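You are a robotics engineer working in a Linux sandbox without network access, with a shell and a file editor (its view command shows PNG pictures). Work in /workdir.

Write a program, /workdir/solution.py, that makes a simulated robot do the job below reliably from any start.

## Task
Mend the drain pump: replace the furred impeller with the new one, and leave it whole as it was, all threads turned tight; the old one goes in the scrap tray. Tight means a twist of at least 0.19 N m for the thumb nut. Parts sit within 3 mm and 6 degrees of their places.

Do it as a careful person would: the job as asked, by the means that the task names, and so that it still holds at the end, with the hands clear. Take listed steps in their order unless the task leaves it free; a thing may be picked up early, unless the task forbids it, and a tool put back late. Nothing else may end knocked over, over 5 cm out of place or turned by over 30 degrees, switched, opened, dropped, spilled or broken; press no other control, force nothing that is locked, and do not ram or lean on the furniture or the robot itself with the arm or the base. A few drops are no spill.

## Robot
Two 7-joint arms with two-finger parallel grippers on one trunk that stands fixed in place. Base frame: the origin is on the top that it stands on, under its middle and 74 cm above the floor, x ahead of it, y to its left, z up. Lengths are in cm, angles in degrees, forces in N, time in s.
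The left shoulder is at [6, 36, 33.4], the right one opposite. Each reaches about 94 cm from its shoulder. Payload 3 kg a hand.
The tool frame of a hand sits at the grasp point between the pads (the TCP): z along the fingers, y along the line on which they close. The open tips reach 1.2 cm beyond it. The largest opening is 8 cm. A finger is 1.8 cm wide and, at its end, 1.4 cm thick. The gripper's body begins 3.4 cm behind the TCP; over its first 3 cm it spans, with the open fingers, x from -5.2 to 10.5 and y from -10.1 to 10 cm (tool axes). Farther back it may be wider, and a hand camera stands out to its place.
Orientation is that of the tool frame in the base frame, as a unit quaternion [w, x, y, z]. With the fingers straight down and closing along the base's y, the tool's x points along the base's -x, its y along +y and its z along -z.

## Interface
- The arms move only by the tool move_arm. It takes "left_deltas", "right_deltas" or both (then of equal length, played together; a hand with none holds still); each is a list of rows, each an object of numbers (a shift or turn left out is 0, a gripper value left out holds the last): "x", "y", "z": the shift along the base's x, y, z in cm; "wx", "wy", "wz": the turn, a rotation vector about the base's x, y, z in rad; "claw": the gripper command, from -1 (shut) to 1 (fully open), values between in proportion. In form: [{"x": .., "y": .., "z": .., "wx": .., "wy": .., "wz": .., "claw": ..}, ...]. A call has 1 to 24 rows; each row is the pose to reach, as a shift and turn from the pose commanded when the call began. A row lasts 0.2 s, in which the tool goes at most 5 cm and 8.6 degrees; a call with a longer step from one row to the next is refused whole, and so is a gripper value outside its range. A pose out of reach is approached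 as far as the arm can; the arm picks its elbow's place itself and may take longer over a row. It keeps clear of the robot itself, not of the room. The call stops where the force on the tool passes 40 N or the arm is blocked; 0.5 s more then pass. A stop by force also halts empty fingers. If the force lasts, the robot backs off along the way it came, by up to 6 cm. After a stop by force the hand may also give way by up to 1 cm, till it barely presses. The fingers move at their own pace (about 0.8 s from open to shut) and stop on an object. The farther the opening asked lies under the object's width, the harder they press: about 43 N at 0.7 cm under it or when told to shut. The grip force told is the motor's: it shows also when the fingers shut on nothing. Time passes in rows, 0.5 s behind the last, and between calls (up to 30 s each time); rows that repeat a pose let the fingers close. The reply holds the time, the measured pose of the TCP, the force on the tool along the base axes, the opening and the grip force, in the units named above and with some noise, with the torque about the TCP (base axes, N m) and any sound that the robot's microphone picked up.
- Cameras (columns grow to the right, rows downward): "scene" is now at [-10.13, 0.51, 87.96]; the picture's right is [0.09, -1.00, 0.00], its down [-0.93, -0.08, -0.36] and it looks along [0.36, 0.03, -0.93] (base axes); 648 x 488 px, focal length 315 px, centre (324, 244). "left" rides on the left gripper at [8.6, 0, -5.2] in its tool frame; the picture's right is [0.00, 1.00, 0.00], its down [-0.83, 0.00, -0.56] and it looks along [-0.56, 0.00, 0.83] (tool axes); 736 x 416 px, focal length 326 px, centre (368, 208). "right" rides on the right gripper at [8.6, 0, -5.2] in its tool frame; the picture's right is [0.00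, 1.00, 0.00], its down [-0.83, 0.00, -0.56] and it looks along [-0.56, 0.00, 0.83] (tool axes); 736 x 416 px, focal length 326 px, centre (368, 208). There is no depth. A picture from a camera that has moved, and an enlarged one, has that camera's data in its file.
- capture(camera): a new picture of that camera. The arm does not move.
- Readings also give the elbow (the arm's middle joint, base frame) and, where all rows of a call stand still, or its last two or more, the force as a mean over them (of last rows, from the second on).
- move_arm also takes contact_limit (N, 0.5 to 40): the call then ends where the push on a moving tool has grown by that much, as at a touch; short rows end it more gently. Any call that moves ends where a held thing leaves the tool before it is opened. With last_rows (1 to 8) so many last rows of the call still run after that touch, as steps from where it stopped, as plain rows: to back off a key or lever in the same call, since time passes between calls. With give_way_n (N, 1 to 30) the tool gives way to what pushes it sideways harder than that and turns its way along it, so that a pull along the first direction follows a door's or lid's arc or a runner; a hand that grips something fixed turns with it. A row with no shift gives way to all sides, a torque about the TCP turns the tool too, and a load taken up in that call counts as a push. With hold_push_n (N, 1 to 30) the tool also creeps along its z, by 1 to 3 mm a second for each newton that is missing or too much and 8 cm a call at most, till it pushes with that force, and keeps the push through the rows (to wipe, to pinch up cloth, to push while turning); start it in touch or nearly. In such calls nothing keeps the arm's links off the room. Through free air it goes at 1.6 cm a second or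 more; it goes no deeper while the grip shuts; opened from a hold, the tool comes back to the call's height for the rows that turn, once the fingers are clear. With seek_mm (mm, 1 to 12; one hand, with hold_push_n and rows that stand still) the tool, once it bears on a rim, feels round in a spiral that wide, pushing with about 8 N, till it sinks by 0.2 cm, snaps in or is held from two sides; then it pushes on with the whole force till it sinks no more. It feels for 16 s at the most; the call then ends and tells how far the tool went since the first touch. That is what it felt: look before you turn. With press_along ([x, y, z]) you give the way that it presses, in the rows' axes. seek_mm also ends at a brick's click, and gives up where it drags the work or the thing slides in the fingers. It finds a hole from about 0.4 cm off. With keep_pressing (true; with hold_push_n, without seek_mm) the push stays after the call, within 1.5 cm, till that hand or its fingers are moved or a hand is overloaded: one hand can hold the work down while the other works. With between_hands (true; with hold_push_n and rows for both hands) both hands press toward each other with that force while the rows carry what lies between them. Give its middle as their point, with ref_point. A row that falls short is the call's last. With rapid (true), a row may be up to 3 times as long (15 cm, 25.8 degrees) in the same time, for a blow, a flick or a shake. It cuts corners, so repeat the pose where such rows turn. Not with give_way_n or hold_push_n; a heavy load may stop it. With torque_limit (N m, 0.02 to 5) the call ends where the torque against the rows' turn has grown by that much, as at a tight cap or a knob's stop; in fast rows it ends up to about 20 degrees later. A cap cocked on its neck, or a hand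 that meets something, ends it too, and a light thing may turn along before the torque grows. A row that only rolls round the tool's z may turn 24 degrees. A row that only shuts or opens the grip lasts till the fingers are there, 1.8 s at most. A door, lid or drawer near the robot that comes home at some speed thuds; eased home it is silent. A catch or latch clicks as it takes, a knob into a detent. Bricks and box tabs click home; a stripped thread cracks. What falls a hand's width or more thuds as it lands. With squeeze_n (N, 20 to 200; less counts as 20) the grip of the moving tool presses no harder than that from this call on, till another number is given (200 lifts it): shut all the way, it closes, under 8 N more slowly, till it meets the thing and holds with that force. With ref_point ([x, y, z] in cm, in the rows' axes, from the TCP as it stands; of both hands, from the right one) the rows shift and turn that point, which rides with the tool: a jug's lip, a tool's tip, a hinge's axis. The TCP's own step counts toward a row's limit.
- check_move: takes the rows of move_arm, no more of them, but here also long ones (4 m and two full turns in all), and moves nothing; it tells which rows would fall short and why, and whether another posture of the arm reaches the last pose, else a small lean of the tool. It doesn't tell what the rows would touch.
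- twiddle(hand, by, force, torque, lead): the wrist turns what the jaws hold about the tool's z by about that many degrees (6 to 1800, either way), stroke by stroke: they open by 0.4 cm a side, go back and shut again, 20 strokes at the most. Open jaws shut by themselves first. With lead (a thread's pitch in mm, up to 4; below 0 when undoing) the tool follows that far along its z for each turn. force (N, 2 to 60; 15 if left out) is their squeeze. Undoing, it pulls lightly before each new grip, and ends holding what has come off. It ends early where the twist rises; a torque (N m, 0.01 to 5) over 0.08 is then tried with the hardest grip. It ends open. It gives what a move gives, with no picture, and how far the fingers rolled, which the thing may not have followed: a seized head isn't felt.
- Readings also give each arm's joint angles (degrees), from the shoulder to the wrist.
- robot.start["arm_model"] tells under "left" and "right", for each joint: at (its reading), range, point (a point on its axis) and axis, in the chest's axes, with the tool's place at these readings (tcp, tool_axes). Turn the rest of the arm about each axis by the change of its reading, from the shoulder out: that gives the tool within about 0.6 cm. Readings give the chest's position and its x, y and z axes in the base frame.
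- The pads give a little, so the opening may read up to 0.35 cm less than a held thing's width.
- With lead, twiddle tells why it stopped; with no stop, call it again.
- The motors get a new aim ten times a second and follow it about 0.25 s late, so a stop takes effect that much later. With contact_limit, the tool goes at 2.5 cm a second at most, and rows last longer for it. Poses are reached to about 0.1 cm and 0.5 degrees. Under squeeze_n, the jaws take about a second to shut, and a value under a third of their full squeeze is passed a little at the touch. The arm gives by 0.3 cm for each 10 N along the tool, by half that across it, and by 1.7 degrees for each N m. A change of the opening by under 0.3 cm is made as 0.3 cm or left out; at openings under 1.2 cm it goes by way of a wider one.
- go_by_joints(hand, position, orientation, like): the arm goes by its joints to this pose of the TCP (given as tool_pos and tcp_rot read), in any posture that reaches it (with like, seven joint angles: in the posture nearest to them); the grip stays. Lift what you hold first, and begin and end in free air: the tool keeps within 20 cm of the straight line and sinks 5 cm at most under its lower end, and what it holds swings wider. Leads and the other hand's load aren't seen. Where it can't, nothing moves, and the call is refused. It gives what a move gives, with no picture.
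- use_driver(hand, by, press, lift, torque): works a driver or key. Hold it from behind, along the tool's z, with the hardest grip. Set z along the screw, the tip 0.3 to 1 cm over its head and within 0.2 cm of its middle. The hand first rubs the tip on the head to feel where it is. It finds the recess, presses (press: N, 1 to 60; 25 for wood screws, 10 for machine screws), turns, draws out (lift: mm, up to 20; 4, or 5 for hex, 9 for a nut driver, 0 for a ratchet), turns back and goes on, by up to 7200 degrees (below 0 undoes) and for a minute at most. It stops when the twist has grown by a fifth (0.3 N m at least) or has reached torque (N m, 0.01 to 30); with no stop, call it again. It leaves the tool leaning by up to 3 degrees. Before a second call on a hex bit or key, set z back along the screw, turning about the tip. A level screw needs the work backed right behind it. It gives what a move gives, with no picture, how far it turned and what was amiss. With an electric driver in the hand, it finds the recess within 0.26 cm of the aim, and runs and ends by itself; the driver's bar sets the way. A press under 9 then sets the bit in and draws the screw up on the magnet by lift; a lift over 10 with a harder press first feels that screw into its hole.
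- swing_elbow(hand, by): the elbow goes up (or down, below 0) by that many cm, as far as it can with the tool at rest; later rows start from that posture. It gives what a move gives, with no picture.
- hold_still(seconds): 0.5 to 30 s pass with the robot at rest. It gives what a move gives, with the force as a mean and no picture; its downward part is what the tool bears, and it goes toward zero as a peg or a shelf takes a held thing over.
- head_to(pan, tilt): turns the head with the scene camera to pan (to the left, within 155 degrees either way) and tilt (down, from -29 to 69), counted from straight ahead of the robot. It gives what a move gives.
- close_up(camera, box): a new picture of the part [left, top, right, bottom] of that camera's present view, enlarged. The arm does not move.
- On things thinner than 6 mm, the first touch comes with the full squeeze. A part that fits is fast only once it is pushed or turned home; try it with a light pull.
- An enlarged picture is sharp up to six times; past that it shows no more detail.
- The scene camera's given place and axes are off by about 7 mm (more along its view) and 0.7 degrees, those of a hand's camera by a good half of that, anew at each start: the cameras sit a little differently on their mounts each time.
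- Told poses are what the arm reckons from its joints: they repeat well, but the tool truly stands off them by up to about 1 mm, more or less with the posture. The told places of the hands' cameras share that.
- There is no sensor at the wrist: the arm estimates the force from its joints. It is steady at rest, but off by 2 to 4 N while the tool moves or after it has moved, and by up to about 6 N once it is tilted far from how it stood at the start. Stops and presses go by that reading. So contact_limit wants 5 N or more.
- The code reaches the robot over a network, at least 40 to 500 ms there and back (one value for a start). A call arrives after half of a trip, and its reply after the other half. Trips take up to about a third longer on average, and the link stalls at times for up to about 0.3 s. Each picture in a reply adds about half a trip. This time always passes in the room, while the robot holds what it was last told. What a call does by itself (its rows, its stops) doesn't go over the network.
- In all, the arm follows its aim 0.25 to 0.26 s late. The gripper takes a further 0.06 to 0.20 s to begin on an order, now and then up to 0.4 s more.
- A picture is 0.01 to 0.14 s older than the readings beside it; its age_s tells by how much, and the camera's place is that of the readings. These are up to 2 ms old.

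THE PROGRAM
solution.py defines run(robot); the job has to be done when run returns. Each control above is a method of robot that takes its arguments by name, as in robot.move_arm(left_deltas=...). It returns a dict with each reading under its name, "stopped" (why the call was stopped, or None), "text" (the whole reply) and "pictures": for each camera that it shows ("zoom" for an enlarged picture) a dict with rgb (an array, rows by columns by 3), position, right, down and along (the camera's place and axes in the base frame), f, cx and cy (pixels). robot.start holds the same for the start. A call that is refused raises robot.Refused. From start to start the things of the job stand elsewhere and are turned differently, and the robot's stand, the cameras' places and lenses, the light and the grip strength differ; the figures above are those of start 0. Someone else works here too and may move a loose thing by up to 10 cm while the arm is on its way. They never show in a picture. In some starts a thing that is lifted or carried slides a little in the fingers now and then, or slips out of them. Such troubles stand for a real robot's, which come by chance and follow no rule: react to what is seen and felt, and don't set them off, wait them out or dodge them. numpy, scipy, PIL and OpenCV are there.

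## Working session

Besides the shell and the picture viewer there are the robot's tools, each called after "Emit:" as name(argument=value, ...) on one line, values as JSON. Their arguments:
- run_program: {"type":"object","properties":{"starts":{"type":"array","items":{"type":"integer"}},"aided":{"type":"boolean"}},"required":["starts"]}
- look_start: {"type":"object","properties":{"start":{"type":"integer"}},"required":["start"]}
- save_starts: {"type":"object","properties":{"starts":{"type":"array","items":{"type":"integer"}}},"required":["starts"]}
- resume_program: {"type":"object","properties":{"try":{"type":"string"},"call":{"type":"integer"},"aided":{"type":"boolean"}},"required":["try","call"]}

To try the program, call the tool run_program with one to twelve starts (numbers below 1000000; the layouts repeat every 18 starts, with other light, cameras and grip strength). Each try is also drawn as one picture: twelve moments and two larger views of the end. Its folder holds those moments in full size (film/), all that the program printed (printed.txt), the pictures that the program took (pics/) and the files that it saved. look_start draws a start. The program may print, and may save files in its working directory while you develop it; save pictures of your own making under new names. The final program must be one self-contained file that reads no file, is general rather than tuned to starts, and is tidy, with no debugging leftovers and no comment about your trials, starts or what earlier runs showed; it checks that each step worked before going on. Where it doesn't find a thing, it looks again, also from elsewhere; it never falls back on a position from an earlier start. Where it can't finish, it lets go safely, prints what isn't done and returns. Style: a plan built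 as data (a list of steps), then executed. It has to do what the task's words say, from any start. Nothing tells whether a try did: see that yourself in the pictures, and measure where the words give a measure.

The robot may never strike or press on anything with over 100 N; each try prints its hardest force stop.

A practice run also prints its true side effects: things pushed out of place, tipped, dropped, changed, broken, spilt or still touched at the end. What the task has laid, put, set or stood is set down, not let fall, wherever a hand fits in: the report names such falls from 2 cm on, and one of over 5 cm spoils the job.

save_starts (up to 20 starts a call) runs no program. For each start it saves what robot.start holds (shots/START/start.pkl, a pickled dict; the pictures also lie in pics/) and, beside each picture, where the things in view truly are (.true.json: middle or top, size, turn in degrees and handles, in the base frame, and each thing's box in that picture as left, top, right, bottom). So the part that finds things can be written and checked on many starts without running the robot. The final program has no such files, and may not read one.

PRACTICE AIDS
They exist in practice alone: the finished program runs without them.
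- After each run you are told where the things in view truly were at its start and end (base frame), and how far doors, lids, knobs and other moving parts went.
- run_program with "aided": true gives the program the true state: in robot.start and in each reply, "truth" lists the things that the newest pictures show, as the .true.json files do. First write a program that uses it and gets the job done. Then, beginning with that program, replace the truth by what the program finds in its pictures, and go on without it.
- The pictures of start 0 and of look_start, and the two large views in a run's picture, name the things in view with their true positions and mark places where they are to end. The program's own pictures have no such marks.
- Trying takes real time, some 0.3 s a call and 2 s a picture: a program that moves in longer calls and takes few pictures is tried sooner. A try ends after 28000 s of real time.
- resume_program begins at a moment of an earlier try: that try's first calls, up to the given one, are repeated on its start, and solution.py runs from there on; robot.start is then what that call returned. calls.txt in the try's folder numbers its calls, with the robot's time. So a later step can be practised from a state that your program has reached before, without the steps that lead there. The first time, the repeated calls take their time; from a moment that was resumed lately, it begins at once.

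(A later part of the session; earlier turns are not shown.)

```bash
cd /workdir && cat my/p/d_arm.py; cat my/t_log.py; cat my/ed.py
```

```text
# ---------------------------------------------------------------- the arms

CAMERA_MOUNT = pose((8.626, 0, -5.183), rot("y", -34.2) @ rot("z", 90))
UPPER_ARM, FOREARM, FOREARM_RADIUS, WRIST_OFFSET, HAND_LENGTH = 32.66, 39.28, 5.5, 8.8, 21.04
FOREARM_BALLS = ((0, 0), (0.15, 0), (0.3, 0), (0.45, 0), (0, 7.5), (0.2, 7.5))
WRIST_SWING, LEAST_BEND = 155, -8
TRAVEL_STEP, TURN_STEP, ROLL_STEP, SWING_STEP, ROWS = 3.0, 8.0, 23.0, 15.0, 24
SHUT, WIDE = 0.0, 8.0
FEEL, CREEP, GIVE = 8.0, 0.1, 0.015

ROBOT_FRONT = 13
POST = [Rod(4.7, 0, 6), Rod(2.2, 0, 9), Block((-10, 8), (-2.5, 2.5), (8.5, 10.5)), Rod(2.2, 0, 80, (0, 0, 10), rot("y", -11))]
BASES = [shape for side in (-1, 1) for shape in (
    Block((-9.4, ROBOT_FRONT), (27 * side, 45 * side), (0, 5)),
    Rod(7, 0, 24, (6, 36 * side, 0)), Rod(7.5, 24, 41, (6, 36 * side, 0)))]


def finger_shapes(width):
    return [shape for s in (-1, 1) for shape in (
        Block((-0.85, 0.85), (s * (width / 2 + 0.05), s * (width / 2 + 1.4)), (-0.55, 1), plain=True),
        Block((-1, 1), (s * (width / 2 + 1), s * (width / 2 + 2.6)), (-3.4, -0.6), plain=True))]


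def pad_edges(width):
    """The edges of the finger pads as the hand's own camera sees them."""
    return [Lines(((0.88, inner, 0.97), (0.88, outer, 0.97)), ((0.88, outer, 0.8), (0.88, outer, -0.52)),
                  ((-0.88, inner, -0.52), (-0.88, outer * 0.98, -0.52)), ((-0.88, inner, -0.52), (-0.88, inner, 0.1)))
            for inner, outer in ((s * width / 2, s * (width / 2 + 0.925)) for s in (-1, 1))]


def hand_balls(opening):
    """The hand as balls in the tool frame: their middles and radii."""
    def on_fingers(xs, outs, zs):
        return lattice(xs, np.outer((-1, 1), np.add(outs, opening / 2)).ravel(), zs)
    groups = [(on_fingers((-0.47, 0.47), (0.43, 1), (0.77, -0.05)), 0.45), (on_fingers([0], [1.2], [-1.2]), 1.0),
              (on_fingers([0], [1.7], [-2.6]), 1.0), (lattice((-1.2, 1.2), np.linspace(-9.1, 9.1, 11), [-4.4]), 1.05),
              (lattice([0], np.linspace(-8, 8, 7), [-8]), 2.5), (lattice([-4], (-0.5, 0.5), (-6, -8)), 1.5),
              (lattice((8.5, 10), (-0.5, 0.5), (-5.6, -7.6)), 1.25), (lattice([5], [0], [-9]), 2.5),
              (lattice([0], [0], (-13, -18, -23, -27)), 5.0), (lattice([4.4], [4.4], [-14.5]), 3.0)]
    return np.vstack([middles for middles, _ in groups]), np.concatenate([np.full(len(middles), r) for middles, r in groups])


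def room_below(tools, opening):
    """How far the hand may sink from each tool pose before it is all but on the bench."""
    middles, radii = hand_balls(opening)
    tips = tools[..., 2, 3] - np.abs(tools[..., 2, :3]) @ np.add(FINGER_TIP, (0, opening / 2 + 1.4, 0))
    others = apply_all(tools, middles[radii >= 1])[..., 2] - radii[radii >= 1]
    return np.minimum(tips - 0.1, others.min(-1) - 0.4)


def most_upright(part, grasp):
    """The pose, tipped as little as the hand allows and on the bench or just over it, in which this grasp can leave a part."""
    turns = Rotation.from_rotvec(np.outer(range(-175, 181, 5), grasp[:3, 1]), degrees=True).as_matrix()
    poses = np.array([pose((0, 0, -(part.hull @ turn[2]).min()), turn) for turn in turns])
    gaps = -room_below(poses @ grasp, part.grip.opening).clip(None, 0)
    best = np.where((gaps < 1.2) & (tilt_of(poses @ grasp) > 101), tilt_of(poses) + 15 * gaps, np.inf).argmin()
    return raised(poses[best], gaps[best] + 0.01 * (gaps[best] > 0))


def stretch(start, goal, step=TRAVEL_STEP):
    """Evenly spaced poses on the straight way to a goal that is turned by less than half a turn."""
    length, angle = apart(start, goal)
    count = max(1, math.ceil(length / step), math.ceil(angle / TURN_STEP))
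    turn = Rotation.from_matrix(goal[:3, :3] @ start[:3, :3].T).as_rotvec()
    return [pose(start[:3, 3] + share * (goal - start)[:3, 3], Rotation.from_rotvec(share * turn).as_matrix() @ start[:3, :3])
            for share in np.arange(1, count + 1) / count]


def rolling(start, degrees, rise=0.0, step=ROLL_STEP):
    """Poses that turn a downward tool about the upright; above 0 undoes a right-hand thread."""
    count = max(1, math.ceil(abs(degrees) / step))
    return [raised(start, share * rise) @ upright(yaw=-share * degrees) for share in np.arange(1, count + 1) / count]


class Arm:
    """One arm with its gripper and camera. T is where the tool is, aim where it was last told to be."""

    def __init__(self, robot, side):
        self.robot, self.side, self.sign = robot, side, 1 if side == "left" else -1
        self.model, self.chest = robot.start["arm_model"][side], np.array(robot.start["chest position"])
        self.shoulder = self.chest + self.model["point"][0]
        self.fix, self.calibrated, self.refused = np.eye(4), False, []
        self.read(robot.start)
        self.aim = self.T

    def ask(self, control, **arguments):
        try:
            return getattr(self.robot, control)(**arguments)
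        except self.robot.Refused as refusal:
            raise Trouble(f"{control} was refused: {refusal}") from refusal

    def read(self, reply):
        def value(name):
            return reply[f"{self.side}_{name}"]
        w, x, y, z = value("tcp_rot")
        self.T = pose(value("tool_pos"), Rotation.from_quat((x, y, z, w)).as_matrix())
        self.width, self.joints = value("width"), np.array(value("joint angles"))
        self.force, self.twist = np.array(value("contact_force")), value("ft_torque")[2]

    @property
    def yaw(self):
        return self.angles(self.aim)[0]

    def look(self):
        """Take a picture. The tool has to hang free: its pose is also taken as its aim."""
        view = View(self.ask("capture", camera=self.side)["pictures"][self.side], self.T[:3, 3], self.width, self.fix)
        self.T = self.aim = view.tool
        return view

    def rows(self, poses, **extra):
        rows, last = [], np.zeros(3)
        for T in poses:
            turn = Rotation.from_matrix(T[:3, :3] @ self.aim[:3, :3].T).as_rotvec()
            last = min((turn + 2 * math.pi * k * unit(turn) for k in (0, -1)), key=lambda way: np.linalg.norm(way - last))
            numbers = map(float, [*(T - self.aim)[:3, 3], *last])
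            rows.append(dict(zip(("x", "y", "z", "wx", "wy", "wz"), numbers), **extra))
        return {f"{self.side}_deltas": rows}

    def move(self, poses, opening=None, **options):
        """Go through the poses. Gives True where a limit among the options ended the motion."""
        claw = {} if opening is None else {"claw": opening / 4 - 1}
        for first in range(0, len(poses), ROWS):
            some = poses[first:first + ROWS]
            reply = self.ask("move_arm", **self.rows(some, **claw), **options)
            self.read(reply)
            stop = reply["stopped"] or ("out of reach" if "out of reach" in reply["text"] else None)
            self.aim = self.T if stop else some[-1]
            if stop and ("as much as was asked" in stop or "by the amount asked" in stop):
                return True
            if stop and ("out of reach" in stop or "blocked" in stop):
                self.refused.append(some[-1])
            if stop:
                raise Trouble(f"the {self.side} arm was stopped: {stop}")
        return False

    def jaws(self, opening, **options):
        self.move([self.aim], opening, **options)

    def feel_to(self, *goals, limit=FEEL, step=0.5):
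        """Go straight from goal to goal, gently; gives True at a touch."""
        poses = [self.aim]
        for goal in goals:
            poses += stretch(poses[-1], goal, step)
        return self.move(poses[1:], contact_limit=limit)

    def come_down(self, tool, beyond=0.0, limit=FEEL):
        """Come straight down on a pose, making good the arm's own error shortly before; gives True at a touch."""
        for _ in range(2):
            if not self.feel_to(raised(tool, self.aim[2, 3] - tool[2, 3] - 0.3), raised(tool, 2.7), limit=limit):
                break
        else:
            return True
        self.aim = self.T
        return self.feel_to(raised(tool, 2.4), raised(tool, -beyond), limit=limit, step=0.2)

    def press(self, force, depth):
        """Creep straight down till the push reaches the force, then ease off; the aim sinks by the depth at most.
        How the arm bends sideways under the load is made good on the way."""
        place, idle = self.T[:3, 3], self.force
        for way, push in ((-1, force), (1, FEEL)):
            for _ in range(round(depth / CREEP)):
                if way * (self.force[2] - push) < 0:
                    break
                amends = (place - self.T[:3, 3] + GIVE * (self.force - idle)) * (1, 1, 0)
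                self.move(stretch(self.aim, raised(pose(amends) @ self.aim, way * CREEP), CREEP / 2.5))
        self.move([pose((place - self.aim[:3, 3]) * (1, 1, 0)) @ self.aim])

    def repose(self, control, **arguments):
        """Change the arm's posture with the tool at rest, if the robot will."""
        with contextlib.suppress(Trouble):
            self.read(self.ask(control, hand=self.side, **arguments))
            self.aim = self.T

    def take_posture(self, joints):
        orientation = np.roll(Rotation.from_matrix(self.aim[:3, :3]).as_quat(), 1)
        self.repose("go_by_joints", position=self.aim[:3, 3].tolist(), orientation=orientation.tolist(), like=joints.tolist())

    def first_short(self, poses):
        """The index of the first pose that the robot says it would not reach; their number if none."""
        some = np.unique(np.linspace(len(poses) - 1, 0, ROWS).round().astype(int))
        found = re.search(r"fall short: rows? (\d+)", self.ask("check_move", **self.rows([poses[k] for k in some]))["text"])
        return some[int(found.group(1)) - 1] if found else len(poses)

    def links(self, joints):
        """The tool's pose, and each joint's point and axis, at these joint angles."""
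        T, points, axes = pose(self.chest), [], []
        for point, axis, angle in zip(self.model["point"], self.model["axis"], np.radians(joints - self.model["at"])):
            points.append(apply(T, point))
            axes.append(T[:3, :3] @ axis)
            turn = cv2.Rodrigues(np.multiply(axis, angle))[0]
            T = T @ pose(point - turn @ point, turn)
        return T @ pose(self.model["tcp"], np.transpose(self.model["tool_axes"])), np.array(points), np.array(axes)

    @property
    def bodies(self):
        """The hand, the shoulder, the upper arm and the forearm as they stand now."""
        _, points, axes = self.links(self.joints)
        found = [([Block((-5.2, 10.5), (-10.1, 10), (-11, 1.2)), Rod(6, -31, -11)], self.T)]
        for start, end in (points[1] + np.outer((-7, 7), axes[1]), points[[1, 2]], points[[3, 5]]):
            turn = Rotation.align_vectors([end - start], [(0, 0, 1)])[0].as_matrix()
            found.append(([Rod(6, -5, np.linalg.norm(end - start) + 5)], pose(start, turn)))
        return found

    def slopes(self, joints):
        """The tool's pose at these joint angles, and how it shifts and turns with each of them."""
        T, points, axes = self.links(joints)
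        return T, np.c_[np.cross(axes, T[:3, 3] - points) / 100, axes].T

    def joints_along(self, poses, joints):
        """The joint angles at each pose, from these on, as the robot turns its joints as little as it can."""
        found = []
        for goal in poses:
            for share in (1 / 3, 1 / 2, 1):
                T, slopes = self.slopes(joints)
                gap = np.r_[(goal - T)[:3, 3] / 100, cv2.Rodrigues(goal[:3, :3] @ T[:3, :3].T)[0].ravel()]
                joints = joints + np.degrees(slopes.T @ np.linalg.solve(slopes @ slopes.T + 1e-5 * np.eye(6), share * gap))
            found.append(joints)
        return found

    def elbow_swing(self, way, steps=8):
        """The present joint angles, and then those that keep the tool at rest and take the elbow this way, step by step."""
        found, T = [self.joints], self.links(self.joints)[0]
        for _ in range(steps):
            joints = found[-1]
            idle = np.linalg.svd(self.slopes(joints)[1])[2][-1]
            idle *= np.sign((self.limbs(joints + idle)[1] - self.limbs(joints)[1]) @ way)
            found += self.joints_along([T], joints + SWING_STEP * idle)
        return found

    def limbs(self, joints):
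        """The two bends of the elbow, then the middles of the forearm's balls, at these joint angles."""
        _, points, axes = self.links(joints)
        return [*points[2:4], *(points[4] + share * (points[3] - points[4]) - aside * axes[5] for share, aside in FOREARM_BALLS)]

    def easy_yaw(self, places):
        """The yaw in the middle of the wrist's range, for a tool at each place."""
        out = places - self.shoulder
        return np.degrees(np.arctan2(out[..., 1], out[..., 0])) - 45 * self.sign

    def angles(self, tools):
        """Yaw, pitch and roll of tool poses, with the yaw counted within the wrist's range."""
        yaw, roll, pitch = Rotation.from_matrix(tools[..., :3, :3] @ rot("y", 180)).as_euler("ZXY", degrees=True).T
        easy = self.easy_yaw(tools[..., :3, 3])
        return easy + wrapped(yaw - easy), pitch, roll

    def crossing(self, start, goal, swing=False):
        """Poses from start to goal that keep the wrist in its range: straight, or swinging round the shoulder."""
        def numbers(T):
            x, y, z = T[:3, 3] - self.shoulder
            return np.array([*((math.hypot(x, y), math.atan2(y, x)) if swing else (x, y)), z, *self.angles(T)])

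        def tool(a, b, z, *angles):
            x, y = (a * math.cos(b), a * math.sin(b)) if swing else (a, b)
            return pose(self.shoulder + (x, y, z), pointing_down(*angles))

        fine = np.array([tool(*row) for row in np.linspace(numbers(start), numbers(goal), 25)])
        lengths, angles = apart(fine[1:], fine[:-1])
        count = max(1, math.ceil(24 * max(lengths.max() / TRAVEL_STEP, angles.max() / TURN_STEP)))
        return [tool(*row) for row in np.linspace(numbers(start), numbers(goal), count + 1)[1:]]

    def posture(self, tools, opening):
        """For many tool poses at once, with the elbow up: the balls that make up the hand and the forearm,
        the arm's stretch, and how far the hand is bent down from the forearm."""
        middles, radii = hand_balls(opening)
        hand, axis = apply_all(tools, middles), tools[:, :3, 2]
        out = tools[:, :3, 3] - HAND_LENGTH * axis - self.shoulder
        right = unit(np.cross(axis, out))
        out -= WRIST_OFFSET * np.cross(right, axis)
        span, way = np.linalg.norm(out, axis=1, keepdims=True), unit(out)
        along = (span ** 2 + UPPER_ARM ** 2 - FOREARM ** 2) / (2 * span)
        elbow = along * way + np.sqrt(np.maximum(UPPER_ARM ** 2 - along ** 2, 0)) * unit((0, 0, 1) - way[:, 2:] * way)
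        forearm = np.stack([out + share * (elbow - out) + aside * right for share, aside in FOREARM_BALLS], axis=1)
        bend = np.degrees(np.arcsin((np.cross(axis, unit(out - elbow)) * unit(np.cross(way, (0, 0, 1)))).sum(1)))
        balls = np.concatenate([hand, self.shoulder + forearm], axis=1)
        return balls, np.r_[radii, [FOREARM_RADIUS] * len(FOREARM_BALLS)], span[:, 0], bend

# ---- development hooks
import time as _time, pickle as _pickle
_LOG=open('log.txt','w'); _N=[0,0.0]; _JOB=[]
def _log(*a): print(f'[{_N[0]} {_N[1]:.0f}s]',*a,file=_LOG,flush=True)
def _p(T): return 'None' if T is None else f'({T[0,3]:.2f} {T[1,3]:.2f} {T[2,3]:.2f} y{yaw_of(T):.1f} l{float(tilt_of(T)):.1f})'
class _Robot:
    def __init__(s,r): s._r=r; s.start=r.start; s.Refused=r.Refused
    def __getattr__(s,n):
        f=getattr(s._r,n)
        def g(**k):
            o=f(**k); _N[0]+=1; _N[1]=o.get('time',_N[1])
            if n=='move_arm':
                h='left' if 'left_deltas' in k else 'right'; rows=k[h+'_deltas']; opt={a:b for a,b in k.items() if 'deltas' not in a}
                extra=[l for l in o['text'].split('\n') if not l.startswith(('left_','right_','time','chest','head','stop','right joints','left joints'))]
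                _log('  mv',h[0],len(rows),opt or '',o[h+'_tool_pos'],'F',o.get(h+'_mean force',o[h+'_contact_force']),'Tz',o[h+'_ft_torque'][2],'w',o[h+'_width'],'g',o[h+'_gripper_force'],'j',[round(o[h+'_joint angles'][i]) for i in (0,1,2,6)],'e',round(o[h+'_elbow'][2]),(o['stopped'] or '')[11:110],extra or '')
            elif n in ('go_by_joints','swing_elbow'): h=k['hand']; _log('  POSTURE',n,h,np.round(k.get('like',0)),o[h+'_tool_pos'],o[h+'_joint angles'],o[h+'_elbow'],o['stopped'],o['text'].split('\n')[-1][:150])
            elif n=='check_move' and 'short' in o['text']: _log('  ck',o['text'][:200].replace('\n',' '))
            elif n=='capture':
                _log('  pic')
                if 'truth' in o and _JOB and _JOB[0].worker:
                    t=o['truth']; t=t['things'] if isinstance(t,dict) else t; a=_JOB[0].worker
                    for x in t:
                        if 'centre' in x: _TRUE[x['name']+(str(sum(y['name']==x['name'] for y in t[:[id(z) for z in t].index(id(x))])))]=x
                        if 'centre' in x and x['name'][:4] in ('thum','clam','pump','new ','furr') and (np.linalg.norm(x['centre']-a.T[:3,3]-a.T[:3,2]*4)<4.5 or x['tilt']>3) and 'box' not in x['name']: _log('     true',x['name'],x['centre'],'in tool',apply(inverse(a.T),x['centre']).round(2),x['yaw'],x['tilt'])
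            return o
        return g
def _wrap(owner,name,show):
    f=getattr(owner,name) if not isinstance(owner,dict) else owner[name]
    def g(*a,**k):
        t=_time.process_time(); r=f(*a,**k); _log(name,show(r,*a),f'cpu{_time.process_time()-t:.1f}'); return r
    g.__name__=name
    if isinstance(owner,dict): owner[name]=g
    else: setattr(owner,name,g)
_wrap(globals(),'sweep',lambda r,t,*a:f'{t.name} {_p(r[0])} {r[1]:.2f}')
_wrap(globals(),'best_fit',lambda r,*a:f'{np.round(r[0],2).tolist()} {r[1]:.2f}')
for _n in ('see_on_pump','see_loose'): _wrap(Bench,_n,lambda r,s,v,t,*a:f'{t.name} {r} {_p(t.T)}')
_wrap(Bench,'refresh_pump',lambda r,s,*a:_p(s.pump.T))
_wrap(Bench,'calibrate',lambda r,s,a:f'{a.side} {_p(s.pump.T)} {a.fix[:3,3].round(3)} {Rotation.from_matrix(a.fix[:3,:3]).as_rotvec(degrees=True).round(3)}')
_wrap(Job,'check_hold',lambda r,s,v,p:f'{p.name} askew={p.askew} {_p(p.offset)}')
_wrap(Job,'go_over',lambda r,s,p,*a:f'{p.name} {r is not None and (s.worker.side,p.grips.index(p.grip),np.round(s.worker.angles(p.T@r)),round(float(tilt_of(most_upright(p,r)))))}')
_wrap(Job,'stroke_ends',lambda r,*a:np.round(r))
_look0=Arm.look
def _look(s):
    v=_look0(s)
    if _JOB: _pickle.dump(dict(tool=s.T,fix=s.fix,width=s.width,things={n:(t.T,getattr(t.carrier,'name',getattr(t.carrier,'side',None))) for n,t in _JOB[0].things.items() if t.offset is not None}),open(f'st{_N[0]:03d}.pkl','wb'))
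    return v
Arm.look=_look
_init0=Job.__init__
def _init(s,r): _init0(s,r); _JOB.append(s)
Job.__init__=_init
_rec0=Job.recover
def _rec(s):
    import sys; _log('!!!! TROUBLE',sys.exc_info()[1]); _rec0(s)
Job.recover=_rec
def _step(f):
    def g(job,*a): _log('====',f.__name__,*[t.name for t in a]); return f(job,*a)
    g.__name__=f.__name__; return g
PLAN[:]=[(_step(f),*n) for f,*n in PLAN]
_run0=run
def run(robot): _run0(_Robot(robot))
_TRUE={}
def _truth_of(name):
    k={'left nut':'thum','right nut':'thum','clamp plate':'clam','pump housing':'pump h','furred impeller':'furr','new impeller':'new '}.get(name,'zzz')
    return [(x['centre'],x['yaw'],x['tilt']) for n,x in _TRUE.items() if n.startswith(k)]
_wrap(Bench,'see_fallen',lambda r,s,v,t,T,reach,d:f'{t.name} reach{reach} {r[0]:.2f} {_p(r[1])} TRUE {_truth_of(t.name)}')
_wrap(Bench,'note_lie',lambda r,s,t,T:f'{t.name} {_p(t.T)} on {getattr(t.carrier,"name",None)}')
_shove0=Job.shove
def _shove(s,p): _log('SHOVE',p.name,_p(p.T)); _shove0(s,p)
Job.shove=_shove
_wrap(Job,'bring_over',lambda r,s,p,pl,c,*a:f'{p.name} {getattr(c,"name",None)} {None if r is None else (_p(r@p.offset),np.round(s.worker.angles(r)))}')
def sub(f,a,b):
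    f='/workdir/my/p/'+dict(G='a_geometry',T='b_things',V='c_vision',A='d_arm',B='e_bench',J='f_job')[f]+'.py'
    s=open(f).read(); assert s.count(a)==1,(f,s.count(a),a); open(f,'w').write(s.replace(a,b))
def between(f,a,b,new):
    f='/workdir/my/p/'+dict(G='a_geometry',T='b_things',V='c_vision',A='d_arm',B='e_bench',J='f_job')[f]+'.py'
    s=open(f).read(); assert s.count(a)==1,(f,s.count(a),a); i=s.index(a); j=s.index(b,i) if b else len(s); open(f,'w').write(s[:i]+new+s[j:])
```

```bash
cd /workdir && cat my/p/a_geometry.py my/p/c_vision.py
```

```text
"""Mend the drain pump: swap its furred impeller for the new one.

The job is the list PLAN at the end of this file, which run() works through step by step.
Things are found in the hand cameras' pictures, first roughly by their colours and then exactly by
fitting their shapes to edges. Lengths are in cm, angles in degrees, forces in N; poses are 4 x 4 matrices.
"""
import contextlib
import itertools
import math
import re

import cv2
import numpy as np
from scipy.spatial.transform import Rotation


class Trouble(Exception):
    """Something did not go as it should; the step is then taken up again."""


# ---------------------------------------------------------------- poses

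def pose(xyz=(0, 0, 0), turn=None):
    T = np.eye(4)
    T[:3, 3] = xyz
    if turn is not None:
        T[:3, :3] = turn
    return T


def rot(axis, degrees):
    return Rotation.from_euler(axis, degrees, degrees=True).as_matrix()


def upright(x=0.0, y=0.0, z=0.0, yaw=0.0):
    return pose((x, y, z), rot("z", yaw))


def pointing_down(yaw, pitch=0.0, roll=0.0):
    """The tool's turn with the fingers down and the camera looking toward yaw; pitch lifts the camera."""
    return rot("ZXY", (yaw, roll, 180 + pitch))


def nudge(six):
    """A small motion: a shift, and a rotation vector in degrees."""
    return pose(six[:3], Rotation.from_rotvec(six[3:], degrees=True).as_matrix())


def inverse(T):
    return pose(-T[:3, :3].T @ T[:3, 3], T[:3, :3].T)


def apply(T, points):
    return np.asarray(points, float) @ T[:3, :3].T + T[:3, 3]


def apply_all(poses, points):
    return np.einsum("...ij,mj->...mi", poses[..., :3, :3], points) + poses[..., None, :3, 3]


def raised(T, by):
    return pose((0, 0, by)) @ T


def unit(vectors):
    return vectors / (np.linalg.norm(vectors, axis=-1, keepdims=True) + 1e-12)


def wrapped(degrees, period=360):
    return (degrees + period / 2) % period - period / 2


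def yaw_of(T):
    return math.degrees(math.atan2(T[1, 0], T[0, 0]))


def apart(A, B):
    """The distance and the angle between poses."""
    cosine = (np.sum(A[..., :3, :3] * B[..., :3, :3], axis=(-2, -1)) - 1) / 2
    return np.linalg.norm(A[..., :3, 3] - B[..., :3, 3], axis=-1), np.degrees(np.arccos(np.clip(cosine, -1, 1)))


def is_near(A, B, length, angle):
    return np.logical_and(*(found <= most for found, most in zip(apart(A, B), (length, angle))))


def tilt_of(T):
    """How far a pose's z axis is from pointing up."""
    return np.degrees(np.arccos(T[..., 2, 2].clip(-1, 1)))


def circle(radius, z, count, at=(0, 0)):
    a = 2 * math.pi * (np.arange(count) + 0.5) / count
    return np.c_[at[0] + radius * np.cos(a), at[1] + radius * np.sin(a), np.full(count, z)]


def lattice(xs, ys, zs):
    return np.array(list(itertools.product(xs, ys, zs)), float)


def segment(a, b, gap):
    """Points along a line, with its direction at each."""
    a, b = np.array(a, float), np.array(b, float)
    count = max(1, int(np.linalg.norm(b - a) / gap))
    return a + (np.arange(count)[:, None] + 0.5) / count * (b - a), np.tile(unit(b - a), (count, 1))


# ---------------------------------------------------------------- shapes
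# In its own frame a shape tells its edges as seen from an eye, which points it hides from that eye,
# and how far points are from it. A body is a pair: a list of shapes and a pose.

SKIN = 0.03
FAR = 99.0


class Lines:
    """Edges without any bulk."""

    def __init__(self, *ends):
        self.T, self.ends = np.eye(4), ends

    def edges(self, eye, gap):
        return [segment(a, b, gap) for a, b in self.ends]

    def hides(self, eye, points):
        return False

    def distance(self, points):
        return FAR


class Ring(Lines):
    """A round edge without any bulk."""

    def __init__(self, radius, z, at=(0, 0, 0)):
        self.T, self.radius, self.z = pose(at), radius, z

    def edges(self, eye, gap):
        points = circle(self.radius, self.z, max(10, int(2 * math.pi * self.radius / gap)))
        return [(points, unit(np.cross((0, 0, 1), points)))]


class Rod:
    """A cylinder along z; rims are the heights at which it shows a round edge."""

    def __init__(self, radius, low, high, at=(0, 0, 0), turn=None, rims=(), sides=True):
        self.T, self.radius, self.low, self.high, self.rims, self.sides = pose(at, turn), radius, low, high, rims, sides

    def edges(self, eye, gap):
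        found = [edge for z in self.rims for edge in Ring(self.radius, z).edges(eye, gap)]
        away = math.hypot(eye[0], eye[1])
        if self.sides and away > 1.5 * self.radius:
            for sign in (-1, 1):
                a = math.atan2(eye[1], eye[0]) + sign * math.acos(self.radius / away)
                x, y = self.radius * math.cos(a), self.radius * math.sin(a)
                found.append(segment((x, y, self.low), (x, y, self.high), gap))
        return found

    def hides(self, eye, points):
        x, y, z = points.T
        dx, dy, dz = (eye - points).T
        square = dx * dx + dy * dy + 1e-12
        nearest = -(x * dx + y * dy) / square
        root = nearest ** 2 - (x * x + y * y - (self.radius - SKIN) ** 2) / square
        half = np.sqrt(np.maximum(root, 0))
        caps = (np.array([[self.low + SKIN], [self.high - SKIN]]) - z) / (dz + 1e-12)
        return np.maximum(nearest - half, caps.min(0)).clip(0) < np.minimum(nearest + half, caps.max(0)).clip(None, 1)

    def distance(self, points):
        across = np.hypot(points[..., 0], points[..., 1]) - self.radius
        along = np.maximum(self.low - points[..., 2], points[..., 2] - self.high)
        return np.hypot(across.clip(0), along.clip(0))


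class Block:
    """A box; trim is the length of its rounded corners, and a plain box shows no edges."""

    def __init__(self, xs, ys, zs, at=(0, 0, 0), turn=None, trim=0.0, plain=False):
        self.T, self.trim, self.plain = pose(at, turn), trim, plain
        self.span = np.sort(np.array([xs, ys, zs], float), axis=1).T

    def edges(self, eye, gap):
        found = []
        for axis in range(0 if self.plain else 2 if self.trim else 3):
            others = [(axis + 1) % 3, (axis + 2) % 3]
            for corner in itertools.product(*self.span[:, others].T):
                ends = self.span + [[self.trim], [-self.trim]]
                ends[:, others] = corner
                found.append(segment(*ends, gap))
        return found

    def hides(self, eye, points):
        t = ((self.span + [[SKIN], [-SKIN]])[:, None] - points) / (eye - points + 1e-12)
        return t.min(0).max(1).clip(0) < t.max(0).min(1).clip(None, 1)

    def distance(self, points):
        outside = np.maximum(self.span[0] - points, points - self.span[1]).clip(0)
        return np.sqrt(np.einsum("...i,...i", outside, outside))


def hidden(bodies, eye, points):
    out = np.zeros(len(points), bool)
    for shapes, T in bodies:
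        for shape in shapes:
            back = inverse(T @ shape.T)
            out |= shape.hides(apply(back, eye), apply(back, points))
    return out


def distance(bodies, points):
    out = np.full(points.shape[:-1], FAR)
    for shapes, T in bodies:
        for shape in shapes:
            out = np.minimum(out, shape.distance(apply(inverse(T @ shape.T), points)))
    return out


def outline(shapes, T, eye, gap, others=()):
    """The points and directions, in the body's own frame, of those edges that the eye sees."""
    found = [(apply(shape.T, points), along @ shape.T[:3, :3].T)
             for shape in shapes for points, along in shape.edges(apply(inverse(T @ shape.T), eye), gap)]
    points, along = (np.vstack(column) for column in zip(*found))
    seen = ~hidden([(shapes, T), *others], eye, apply(T, points))
    return points[seen], along[seen]


# ---------------------------------------------------------------- seeing

# Hue and strength are the angle and length of (log(red / green), log(blue / green)) against the picture's middle tone.
# Each colour: hue, its tolerance, least and most strength.
COLOURS = {"red": (-3, 28, 0.5, 9), "brass": (-80, 20, 0.28, 9), "tan": (-60, 25, 0.2, 0.8), "cream": (-70, 30, 0.1, 0.35),
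           "green": (-150, 35, 0.15, 9), "blue": (130, 32, 0.3, 9)}
SEEN, DIRECTIONS = 0.55, 8


class View:
    """A hand camera's picture, with the tool at this place and the jaws so wide; fix is how the camera sits on its mount."""

    def __init__(self, picture, place, width, fix):
        axes = Rotation.from_matrix(np.array([picture["right"], picture["down"], picture["along"]], float).T)
        self.tool = pose(place, axes.as_matrix() @ CAMERA_MOUNT[:3, :3].T)
        self.mount, self.hand = self.tool @ CAMERA_MOUNT, (finger_shapes(width), self.tool)
        self.cam = self.mount @ fix
        self.focal, self.centre = picture["f"], np.array([picture["cx"], picture["cy"]], float)
        self.size = np.array(picture["rgb"].shape[1::-1])
        smooth = cv2.GaussianBlur(picture["rgb"].astype(np.float32), (0, 0), 1.0)
        self.tone, levels = np.log(smooth + 20), np.log(smooth + 10)
        self.grain = max(float(np.median(np.abs(np.diff(self.tone, axis=1)).mean(2))), 0.0025)
        chroma = levels[..., [0, 2]] - levels[..., [1]]
        red, blue = np.moveaxis(chroma - np.median(chroma, axis=(0, 1)), 2, 0)
        self.hue, self.strength = np.degrees(np.arctan2(blue, red)), np.hypot(red, blue)
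        self.light = levels[..., 1] - np.median(levels[..., 1])

    def project(self, points, cam=None):
        local = apply(inverse(self.cam if cam is None else cam), points)
        return local[..., :2] / np.maximum(local[..., 2:], 0.5) * self.focal + self.centre

    def inside(self, uv, margin=4):
        return np.all((uv > margin) & (uv < self.size - margin), axis=-1)

    def shows(self, points, bodies):
        return self.inside(self.project(points)) & ~hidden([self.hand, *bodies], self.cam[:3, 3], points)

    def likeness(self, kind):
        """How much each pixel looks like a colour, like paper or like an edge, from 0 to 1."""
        if kind in COLOURS:
            hue, tolerance, least, most = COLOURS[kind]
            strong = np.minimum(2.5 * self.strength / least - 1.6, 4 - 3 * self.strength / most).clip(0, 1)
            return strong * np.exp(-(wrapped(self.hue - hue) / tolerance) ** 4)
        if kind == "grey":
            return (2 - self.strength / 0.11).clip(0, 1)
        if kind == "paper":
            return self.likeness("grey") * np.clip(self.light * 4, 0, 1)
        slope = np.sqrt(sum(np.square(d).mean(2) for d in np.gradient(self.tone, axis=(0, 1)))) / self.grain
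        return cv2.dilate(np.clip(slope / 4 - 0.5, 0, 1), np.ones((3, 3)))

    def edge_maps(self):
        """For each direction, how near each pixel is to an edge that faces that way, rather than to clutter."""
        dv, du = np.gradient(self.tone, axis=(0, 1))
        slope = np.sqrt((du * du + dv * dv).mean(2)) + 1e-6
        edge, maps = np.clip(slope / self.grain / 3 - 0.7, 0, 1), []
        for k in range(DIRECTIONS):
            cos, sin = math.cos(k * math.pi / DIRECTIONS), math.sin(k * math.pi / DIRECTIONS)
            facing = np.square(du * cos + dv * sin).mean(2) / slope ** 2
            maps.append(cv2.GaussianBlur(cv2.dilate(edge * facing ** 5, np.ones((5, 5))), (0, 0), 1.5))
        return np.array(maps) - 0.5 * np.mean(maps, axis=0)

    def uncovered(self, bodies):
        """The pixels in which none of these bodies shows."""
        v, u = np.mgrid[2:self.size[1]:4, 2:self.size[0]:4]
        rays = np.c_[(np.c_[u.ravel(), v.ravel()] - self.centre) / self.focal, np.ones(u.size)]
        covered = hidden([self.hand, *bodies], self.cam[:3, 3], apply(self.cam, 200 * rays)).reshape(u.shape)
        return 1 - cv2.resize(cv2.dilate(covered.astype(np.float32), np.ones((3, 3))), tuple(self.size))

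    def steps_near(self, uv, normals, reach):
        """The places and strengths of the steps in tone along each normal."""
        offsets = np.arange(-reach - 2, reach + 3, dtype=float)
        profile = 0
        for side in (-2, 0, 2):
            at = (uv + side * normals[:, ::-1] * [1, -1] - 0.5)[:, None] + offsets[:, None] * normals[:, None]
            profile += cv2.remap(self.tone, at.astype(np.float32), None, cv2.INTER_LINEAR, borderMode=cv2.BORDER_REPLICATE) / 3
        slope = np.sqrt(np.square(profile[:, 2:] - profile[:, :-2]).mean(2)) / 2 / self.grain
        before, here, after = slope[:, :-2], slope[:, 1:-1], slope[:, 2:]
        peak = (here >= before) & (here > after) & (here > 2.5)
        places = offsets[2:-2] + 0.5 * (before - after) / np.minimum(before - 2 * here + after, -1e-9) * peak
        return places, np.where(peak, here / (here + 6), 0)


def sweep(thing, views, bodies, middle, reach, step):
    """The upright pose within reach of middle at which the thing's marks match best, and how well: 1 for each view."""
    evidence = []
    for view in views:
        uncovered = view.uncovered(bodies)
        for kind, points in thing.marks.items():
            likeness = view.likeness(kind.removeprefix("not "))
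            evidence.append((view, points, (-likeness if kind.startswith("not ") else 1.25 * likeness - 0.25) * uncovered))
    count = sum(len(points) for kind, points in thing.marks.items() if not kind.startswith("not "))

    def best_of(middle, reach, step, yaws):
        offsets = np.arange(-reach, reach + step / 2, step)
        places = middle + lattice(offsets, offsets, [0])
        scores = np.zeros((len(yaws), len(places)))
        for (k, yaw), (view, points, match) in itertools.product(enumerate(yaws), evidence):
            uv = view.project(places[:, None] + points @ rot("z", yaw).T) - 0.5
            scores[k] += cv2.remap(match, uv.astype(np.float32), None, cv2.INTER_LINEAR).sum(1) / count
        k, i = np.unravel_index(scores.argmax(), scores.shape)
        near = (scores[k] >= scores[k, i] - 0.02) & (np.linalg.norm(places - places[i], axis=1) < 1)
        return places[near].mean(0), yaws[k], scores[k, i]

    turn = math.degrees(step / thing.radius)
    place, yaw, _ = best_of(np.array(middle, float), reach, step, np.arange(0, thing.symmetry, max(turn, 4)))
    place, yaw, score = best_of(place, 2 * step, step / 4, yaw + np.arange(-6, 7))
    return upright(*place, yaw), score


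def orientations(part, least, most):
    """Evenly spread turns of a part with its tilt between these bounds."""
    spins = np.arange(0, part.symmetry, 60 / part.radius)
    return [rot("ZYZ", (toward, tilt, spin - toward)) for tilt in range(least, most + 1, 20) for spin in spins
            for toward in np.linspace(0, 360, max(1, round(16 * math.sin(math.radians(tilt)))), endpoint=False)]


def scan(part, views, turns, middle, supports, cover, reach, step=0.6):
    """Rough poses near middle, the likeliest first, at which a part may lie on the bench or on the supports."""
    centre, offsets = part.hull.mean(0), np.arange(-reach, reach + step / 2, step)
    places = middle + lattice(offsets, offsets, np.arange(step, 15, step))
    gaps = distance(supports, places)
    wanted = (gaps > 0.1) & (np.minimum(gaps, places[:, 2]) < 3.5)
    places, gaps, evidence, found = places[wanted], gaps[wanted], [], []
    for view in views:
        maps = np.concatenate([view.edge_maps(), [view.likeness(part.colour) - 0.3]]) * view.uncovered(cover)
        local = apply(inverse(view.cam), places).astype(np.float32)
        evidence.append((view, np.vstack(maps).astype(np.float32), local, view.shows(places, supports + cover)))
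    for turn in turns:
        height = -((part.hull - centre) @ turn[2]).min()
        lies = (places[:, 2] > height - step / 2) & ((places[:, 2] < height + step / 2) | (gaps < min(height, 2.5) + step))
        T, scores = pose(middle - turn @ centre, turn), np.zeros(len(places))
        for view, maps, local, shown in evidence:
            points, along = outline(part.shapes, T, view.cam[:3, 3], 0.25)
            some = np.linspace(0, len(points) - 1, 48).astype(int)
            points, along, inner = points[some], along[some], np.arange(48) % 4 == 0
            du, dv = (view.project(apply(T, points + 0.01 * along)) - view.project(apply(T, points))).T
            layers = np.where(inner, DIRECTIONS, np.round(np.arctan2(du, -dv) / math.pi * DIRECTIONS) % DIRECTIONS)
            spokes = np.where(inner[:, None], 0.7, 1) * (points - centre) @ turn.T @ view.cam[:3, :3]
            x, y, z = (local[lies & shown, axis, None] + spokes[:, axis].astype(np.float32) for axis in range(3))
            if len(z):
                u, v = x / z * view.focal + (view.centre[0] - 0.5), y / z * view.focal + (view.centre[1] - 0.5)
                v = v.clip(0, view.size[1] - 1) + layers * view.size[1]
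                matches = cv2.remap(maps, u.astype(np.float32), v.astype(np.float32), cv2.INTER_NEAREST)
                scores[lies & shown] += matches.mean(1) - 0.15
        for _ in range(3):
            best = scores.argmax()
            found.append((scores[best], pose(places[best] - turn @ centre, turn)))
            scores[np.abs(places - places[best]).max(1) < 2] = 0
    return [T for _, T in sorted(found, key=lambda pair: -pair[0])]


def fit(terms, spread, start=None, reaches=(8, 5, 3, 2)):
    """Fit outlines to edges. A term is (view, shapes, place, other bodies), where place(x) gives the camera's and the
    body's pose. spread is how far each number in x may be from 0. Gives x and the share of the outlines found."""
    spread = np.asarray(spread, float)
    x = np.zeros(len(spread)) if start is None else start
    for reach in reaches:
        found = []
        for view, shapes, place, others in terms:
            cam, T = place(x)
            gap = 5 * apart(cam, T)[0] / view.focal
            points, along = outline(shapes, T, cam[:3, 3], gap, [view.hand, *others])
            keep = view.inside(view.project(apply(T, points), cam))
            if keep.sum() < 15:
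                continue
            points, along = points[keep], along[keep]
            uv = view.project(apply(T, points), cam)
            normals = unit(view.project(apply(T, points + 0.01 * along), cam) - uv)[:, ::-1] * [-1, 1]
            moved = [view.project(apply(T, points), cam) for cam, T in map(place, x + np.diag(spread / 100))]
            slopes = 100 * ((np.array(moved) - uv) * normals).sum(2).T
            found.append((slopes, *view.steps_near(uv, normals, reach)))
        if not found:
            return x, 0.0
        slopes, places, strengths = (np.concatenate(column) for column in zip(*found))
        change = np.zeros(len(x))
        for width in np.geomspace(reach / 2, max(reach / 5, 0.6), 8):
            pull = strengths * np.exp(-0.5 * ((places - (slopes @ change)[:, None]) / width) ** 2)
            pull /= (pull.sum(1, keepdims=True) + 0.15) * 4 * width ** 2
            change = np.linalg.solve(slopes.T @ (slopes * pull.sum(1, keepdims=True)) + np.eye(len(x)),
                                     slopes.T @ (pull * places).sum(1) - x / spread)
        x = x + change * spread
    return x, ((np.abs(places - (slopes @ change)[:, None]) < 1.3) & (strengths > 0)).any(1).mean()


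def best_fit(terms, spread, tries, enough):
    """Fit from scattered starts until enough of the outline lies on edges."""
    starts = np.random.default_rng(0).normal(size=(tries, len(spread))) * spread
    starts[0] = 0
    best = None
    for start in starts:
        x, support = fit(terms, spread, start)
        if best is None or support > best[1]:
            best = x, support
        if best[1] >= enough:
            break
    return best


def fit_body(views, shapes, T, others, spread, tries=1, enough=0.75):
    """The pose near T at which a body fits the pictures, and the share of its outline found there."""
    terms = [(view, shapes, lambda x, view=view: (view.cam, T @ nudge(x)), others) for view in views]
    x, support = best_fit(terms, spread, tries, enough)
    return T @ nudge(x), support
```

```bash
cd /workdir && cat my/p/b_things.py; grep -n "calibrate\|====\|TROUBLE" runs/056_start222/log.txt | cut -c1-220 | head -40
```

```text
# ---------------------------------------------------------------- the things of the job

class Thing:
    """Something with a shape and marks (points that do or don't show a colour); it looks the same again when turned
    by its symmetry. Its pose is kept relative to what carries it: the pump, the tray, an arm, or None for the bench."""

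    def __init__(self, name, shapes, marks, radius, symmetry=360):
        self.name, self.shapes, self.marks, self.radius, self.symmetry = name, shapes, marks, radius, symmetry
        self.carrier, self.offset, self.lost = None, None, True

    @property
    def T(self):
        return self.offset if self.carrier is None else self.carrier.T @ self.offset

    @property
    def body(self):
        return self.shapes, self.T

    def stand(self, T, carrier=None):
        self.carrier, self.offset = carrier, T if carrier is None else inverse(carrier.T) @ T
        self.lost = False

    def least_turned(self, T):
        """Of the poses that look the same as T, the one that is turned least from where the thing was."""
        return T @ upright(yaw=self.symmetry * round(wrapped(yaw_of(self.T) - yaw_of(T)) / self.symmetry))


class Grip:
    """Tool poses that take a part by one feature, the best first; what the jaws then read, and their opening around it."""

    def __init__(self, width, opening, grasps):
        self.width, self.opening, self.grasps = width, opening, np.array(grasps)


def from_above(height, spins=range(0, 360, 15), pitches=range(-45, 46, 15)):
    """Grasps on a part's axis that keep the finger tips at the same level however the hand is pitched."""
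    turns = [pointing_down(spin, pitch) for pitch in sorted(pitches, key=abs) for spin in spins]
    return [pose((0, 0, height - FINGER_TIP[2] + np.abs(turn[2]) @ FINGER_TIP), turn) for turn in turns]


def from_all_sides(*points, spins=range(0, 360, 15)):
    """Grasps that have one of these points between the pads, at their middle or nearer to their ends and edges."""
    turns = [pointing_down(spin, pitch) for pitch in range(0, 360, 15) for spin in spins]
    on_pads = [(x, 0, z) for z in (0, 0.35, 0.7) for x in (0, 0.45, -0.45)]
    return [pose(point - turn @ on_pad, turn) for on_pad in on_pads for point in points for turn in turns]


class Part(Thing):
    """A part of the pump, with its origin under its middle.

    seats: its poses on the pump that are all alike; play: how far it may be off them across and along its axis;
    pull: the most that it may take to lift it there; grips: the usual one, then those for a part that has fallen.
    """

    def __init__(self, name, shapes, marks, radius, symmetry, colour, seats, play, pull, grips):
        super().__init__(name, shapes, marks, radius, symmetry)
        self.colour, self.seats, self.play, self.pull = colour, np.array(seats), play, pull
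        self.grips, self.grip, self.askew = grips, grips[0], False
        self.hull = np.vstack([outline(shapes, np.eye(4), eye, 1.0)[0] for eye in FAR * np.vstack([np.eye(3), -np.eye(3)])])
        self.hull = np.unique(self.hull.round(1), axis=0)

    @property
    def centre(self):
        return apply(self.T, self.hull.mean(0))

    @property
    def level(self):
        """Whether it stands upright on the bench or on what carries it."""
        return tilt_of(self.offset) < 4 and (self.carrier is not None or self.offset[2, 3] < 0.25)


class Nut(Part):
    @property
    def thread_left(self):
        """How far the nut is, on its stud, from being right down."""
        return self.offset[2, 3] - NUT_SEAT

    def tool(self, yaw, T=None):
        return pose(apply(self.T if T is None else T, self.grips[0].grasps[0, :3, 3]), pointing_down(yaw))


STUD_Y, SHAFT_SEAT, HOUSING_SEAT, PLATE_SEAT, NUT_SEAT = 4.6, 7.7, 7.0, 10.7, 11.1
THREAD_PITCH, THREAD_LENGTH = 0.1, 0.6
TRAY_FLOOR = 0.4
FINGER_TIP = (0.9, 0, 1.2)
COIL = [Block((2.5, 5.8), (-2.5, 2.5), (0.6, 5))]


def make_pump():
    """Its origin is on the bench under the shaft, the outlet points along -x and the studs stand on y."""
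    shapes = [Block((-5, 6.03), (-8.52, 8.52), (0, 0.58), trim=0.3),
              Block((-3.37, 3.37), (-5.96, 5.96), (6.3, 7), trim=1.6),
              Block((-5.6, -3.3), (-2.8, 1.2), (6.3, 7), plain=True),
              Block((-3, 5.8), (-2.5, 2.5), (0.6, 5), plain=True),
              Block((-2.5, 2.5), (-4.3, 4.3), (0.6, 6.4), plain=True),
              Ring(0.6, SHAFT_SEAT), Rod(0.3, SHAFT_SEAT, 8.86), Ring(0.18, 9.11)]
    shapes += [Ring(0.39, 0.98, (x, y, 0)) for x in (-3.6, 4.6) for y in (-7.2, 7.2)]
    shapes += [Block((-5, -4), ys, (7, 9.4), plain=True) for ys in ((-2.6, -1.8), (0.2, 1))]
    for at in ((0, STUD_Y, 0), (0, -STUD_Y, 0)):
        shapes += [Rod(0.625, 7, PLATE_SEAT, at), Rod(0.3, PLATE_SEAT, 11.76, at), Ring(0.27, 11.96, at)]
    marks = {"green": lattice((-4.4, -2.2, 0.5, 3, 5.4), (-7.7, 7.7), [0.6]),
             "brass": np.vstack([circle(0.7, 12.5, 5, (0, y)) for y in (-STUD_Y, STUD_Y)]),
             "cream": lattice((-3.6, -4.6, -5.5), [-0.8], [9.3]),
             "not green": np.vstack([lattice((-3, 4), (-9.5, 9.5), [0.3]), lattice((-6, 7), (-7, 7), [0.3])])}
    return Thing("pump", shapes, marks, 10.5)


def make_nut(name, y):
    shapes = [Rod(1.25, 0.4, 1.4, rims=[0.4, 1.4]), Rod(0.66, 0, 0.4, rims=[0]), Ring(0.45, 0), Ring(0.3, 1.4)]
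    marks = {"brass": circle(0.75, 1.3, 12), "not brass": circle(1.9, 0.8, 8)}
    seats = [upright(0, y, NUT_SEAT, yaw) for yaw in range(0, 360, 15)]
    grips = [Grip(2.37, 3.0, from_above(1.5)), Grip(2.37, 3.3, from_all_sides((0, 0, 0.9), (0, 0, 0.55)))]
    return Nut(name, shapes, marks, 1.3, 1, "brass", seats, play=(0.015, 0.3), pull=10, grips=grips)


def make_plate():
    shapes = [Block((-2.2, 2.2), (-6, 6), (0, 0.4), trim=0.05), Ring(1.38, 0.4)]
    shapes += [Ring(0.36, 0.4, (0, y, 0)) for y in (-STUD_Y, STUD_Y)]
    shapes += [Block((1.91 * s, 2.2 * s), (-2.18, 2.18), (0.2, 1.7), trim=0.05) for s in (-1, 1)]
    marks = {"edge": np.vstack([lattice((-2.2, 2.2), (-5.5, -4.5, -3.5, 3.5, 4.5, 5.5), [0.3]),
                                lattice((-1.5, -0.5, 0.5, 1.5), (-6, 6), [0.3]), lattice((-2.05, 2.05), (-1.5, 0, 1.5), [1.7]),
                                lattice([0], (-1.38, 1.38, -STUD_Y, STUD_Y), [0.4])]),
             "not edge": np.vstack([lattice((-1.1, 1.1), (-4.6, 4.6), [0.4]), lattice((-3.4, 3.4), (-5, 5), [0]),
                                    lattice([0], (-7.2, 7.2), [0])])}
    across = from_all_sides((0, 0, 1.3), (0, -1.8, 1.3), (0, 1.8, 1.3), (0, -4.5, 0.2), (0, 4.5, 0.2), spins=(90, 270))
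    by_a_tab = from_all_sides((-2.05, 0, 1.3), (2.05, 0, 1.3), spins=(0, 180))
    grips = [Grip(4.33, 6.5, from_above(1.77, spins=(90, 270))), Grip(4.35, 6.5, across + by_a_tab)]
    seats = [upright(z=PLATE_SEAT)]
    return Part("clamp plate", shapes, marks, 6.4, 180, "grey", seats, play=(0.12, 0.04), pull=15, grips=grips)


def make_housing():
    shapes = [Rod(2.855, 0, 3.7, rims=[0, 3.7]), Rod(1.3, 3.7, 5.65), Ring(0.974, 5.8),
              Rod(0.955, 2.7, 6, (0, -0.8, 1.61), rot("y", -90), rims=[6])]
    marks = {"cream": np.vstack([circle(2.3, 3.7, 10), lattice((-3.6, -4.3, -5, -5.6), [-0.8], [2])]),
             "not cream": circle(4.2, 2.5, 10)[[0, 1, 2, 3, 7, 8, 9]]}
    grips = [Grip(2.45, 4.2, from_above(5.15)), Grip(2.45, 4.6, from_all_sides((0, 0, 5))),
             Grip(5.6, 8, from_all_sides((0, 0, 1.85)))]
    seats = [upright(z=HOUSING_SEAT)]
    return Part("pump housing", shapes, marks, 6.2, 360, "cream", seats, play=(0.1, 0.06), pull=15, grips=grips)


def make_impeller(name, colour):
    shapes = [Rod(2, 0, 0.2, rims=[0, 0.2]), Rod(0.75, 0, 1.17, sides=False), Rod(0.75, 1.17, 2.38), Ring(0.65, 2.5)]
    shapes += [Block((0.7, 1.94), (-0.1, 0.1), (0.1, 1.17), turn=rot("z", 90 + 60 * k)) for k in range(6)]
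    marks = {colour: np.vstack([circle(1.45, 0.5, 10), circle(0.35, 2.3, 3)]), "not " + colour: circle(2.7, 0.6, 8)}
    seats = [upright(z=SHAFT_SEAT, yaw=yaw) for yaw in range(0, 360, 60)]
    grips = [Grip(1.39, 3.0, from_above(2.65)), Grip(3.9, 6.0, from_all_sides((0, 0, 0.5))),
             Grip(1.39, 2.6, from_above(2.65, range(0, 360, 5), range(-60, 61, 5)))]
    return Part(name, shapes, marks, 2.0, 60, colour, seats, play=(0.02, 0.3), pull=38, grips=grips)


def make_tray():
    shapes = [Block((-5.6, 5.6), (-4.1, 4.1), (0, TRAY_FLOOR), plain=True)]
    shapes += [Block((-6.4, 6.4), (4.4 * s, 5 * s), (0, 3), plain=True) for s in (-1, 1)]
    shapes += [Block((5.9 * s, 6.5 * s), (-4.9, 4.9), (0, 3), plain=True) for s in (-1, 1)]

    def frame(x, y):
        return np.vstack([lattice((-x, x), (-3, 0, 3), [3]), lattice((-4.5, -1.5, 1.5, 4.5), (-y, y), [3])])
    marks = {"red": np.vstack([frame(5.9, 4.4), lattice((-2, 2), [0], [1])]), "not red": frame(7.2, 5.7)}
    return Thing("scrap tray", shapes, marks, 8.2, 180)


def make_leaflet():
    """A tent of card; its printed face looks along -y."""
    slope = rot("x", 63.2)
    shapes = [Block((-21, 21), (0, 29.7), (-0.2, 0), (0, -9.65, 0), slope, trim=0.05),
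              Block((-21, 21), (-3, 9.65), (0, 13), plain=True), Block((-21, 21), (2, 7), (0, 22), plain=True)]

    def on_face(*places):
        return apply(pose((0, -9.65, 0), slope), [(across, up, 0) for across, up in places])
    marks = {"green": on_face((-17.5, 19.5), (-14, 17.8), (-11.5, 19), (-7.5, 5), (-1, 3), (2, 4.5), (6.3, 10), (6.3, 4),
                              (6.3, 7), (18.3, 10), (18.3, 7), (18.3, 3.7), (9, 11.2), (16, 11.2)),
             "blue": on_face((-4.7, 19.8), (-1.3, 25.2), (12.3, 6.8)),
             "paper": on_face(*itertools.product((-19.8, 20.1), (2, 9, 16, 23, 28.5)), (4, 28), (12, 28), (-10, 1), (10, 1))}
    return Thing("leaflet", shapes, marks, 23.0)


1:[0 0s] ==== get_ready
31:[25 68s] calibrate left (20.98 -3.00 -0.00 y-0.0 l0.0) [-0.038 -0.257  0.205] [-0.339  0.073 -0.108] cpu3.0
32:[25 68s] ==== unscrew left nut
122:[96 220s] ==== unscrew right nut
211:[166 372s] ==== take_off clamp plate
240:[183 406s] ==== take_off pump housing
269:[200 438s] ==== look_at scrap tray
274:[203 443s] ==== scrap furred impeller
308:[220 477s] ==== look_at new impeller
318:[223 482s] ==== press_on new impeller
332:[238 511s] calibrate right (20.87 -3.01 -0.18 y1.0 l0.0) [-0.27  -0.271  1.334] [ 0.164  0.954 -0.432] cpu1.5
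1683:[581 1143s] !!!! TROUBLE the new impeller can't be found
2933:[798 1726s] !!!! TROUBLE the new impeller can't be found
4172:[1004 2252s] !!!! TROUBLE the new impeller can't be found
5405:[1204 2819s] !!!! TROUBLE the new impeller can't be found
6661:[1427 3382s] !!!! TROUBLE the new impeller can't be found
7912:[1645 3890s] !!!! TROUBLE the new impeller can't be found
9113:[1813 4396s] !!!! TROUBLE the new impeller can't be found
```

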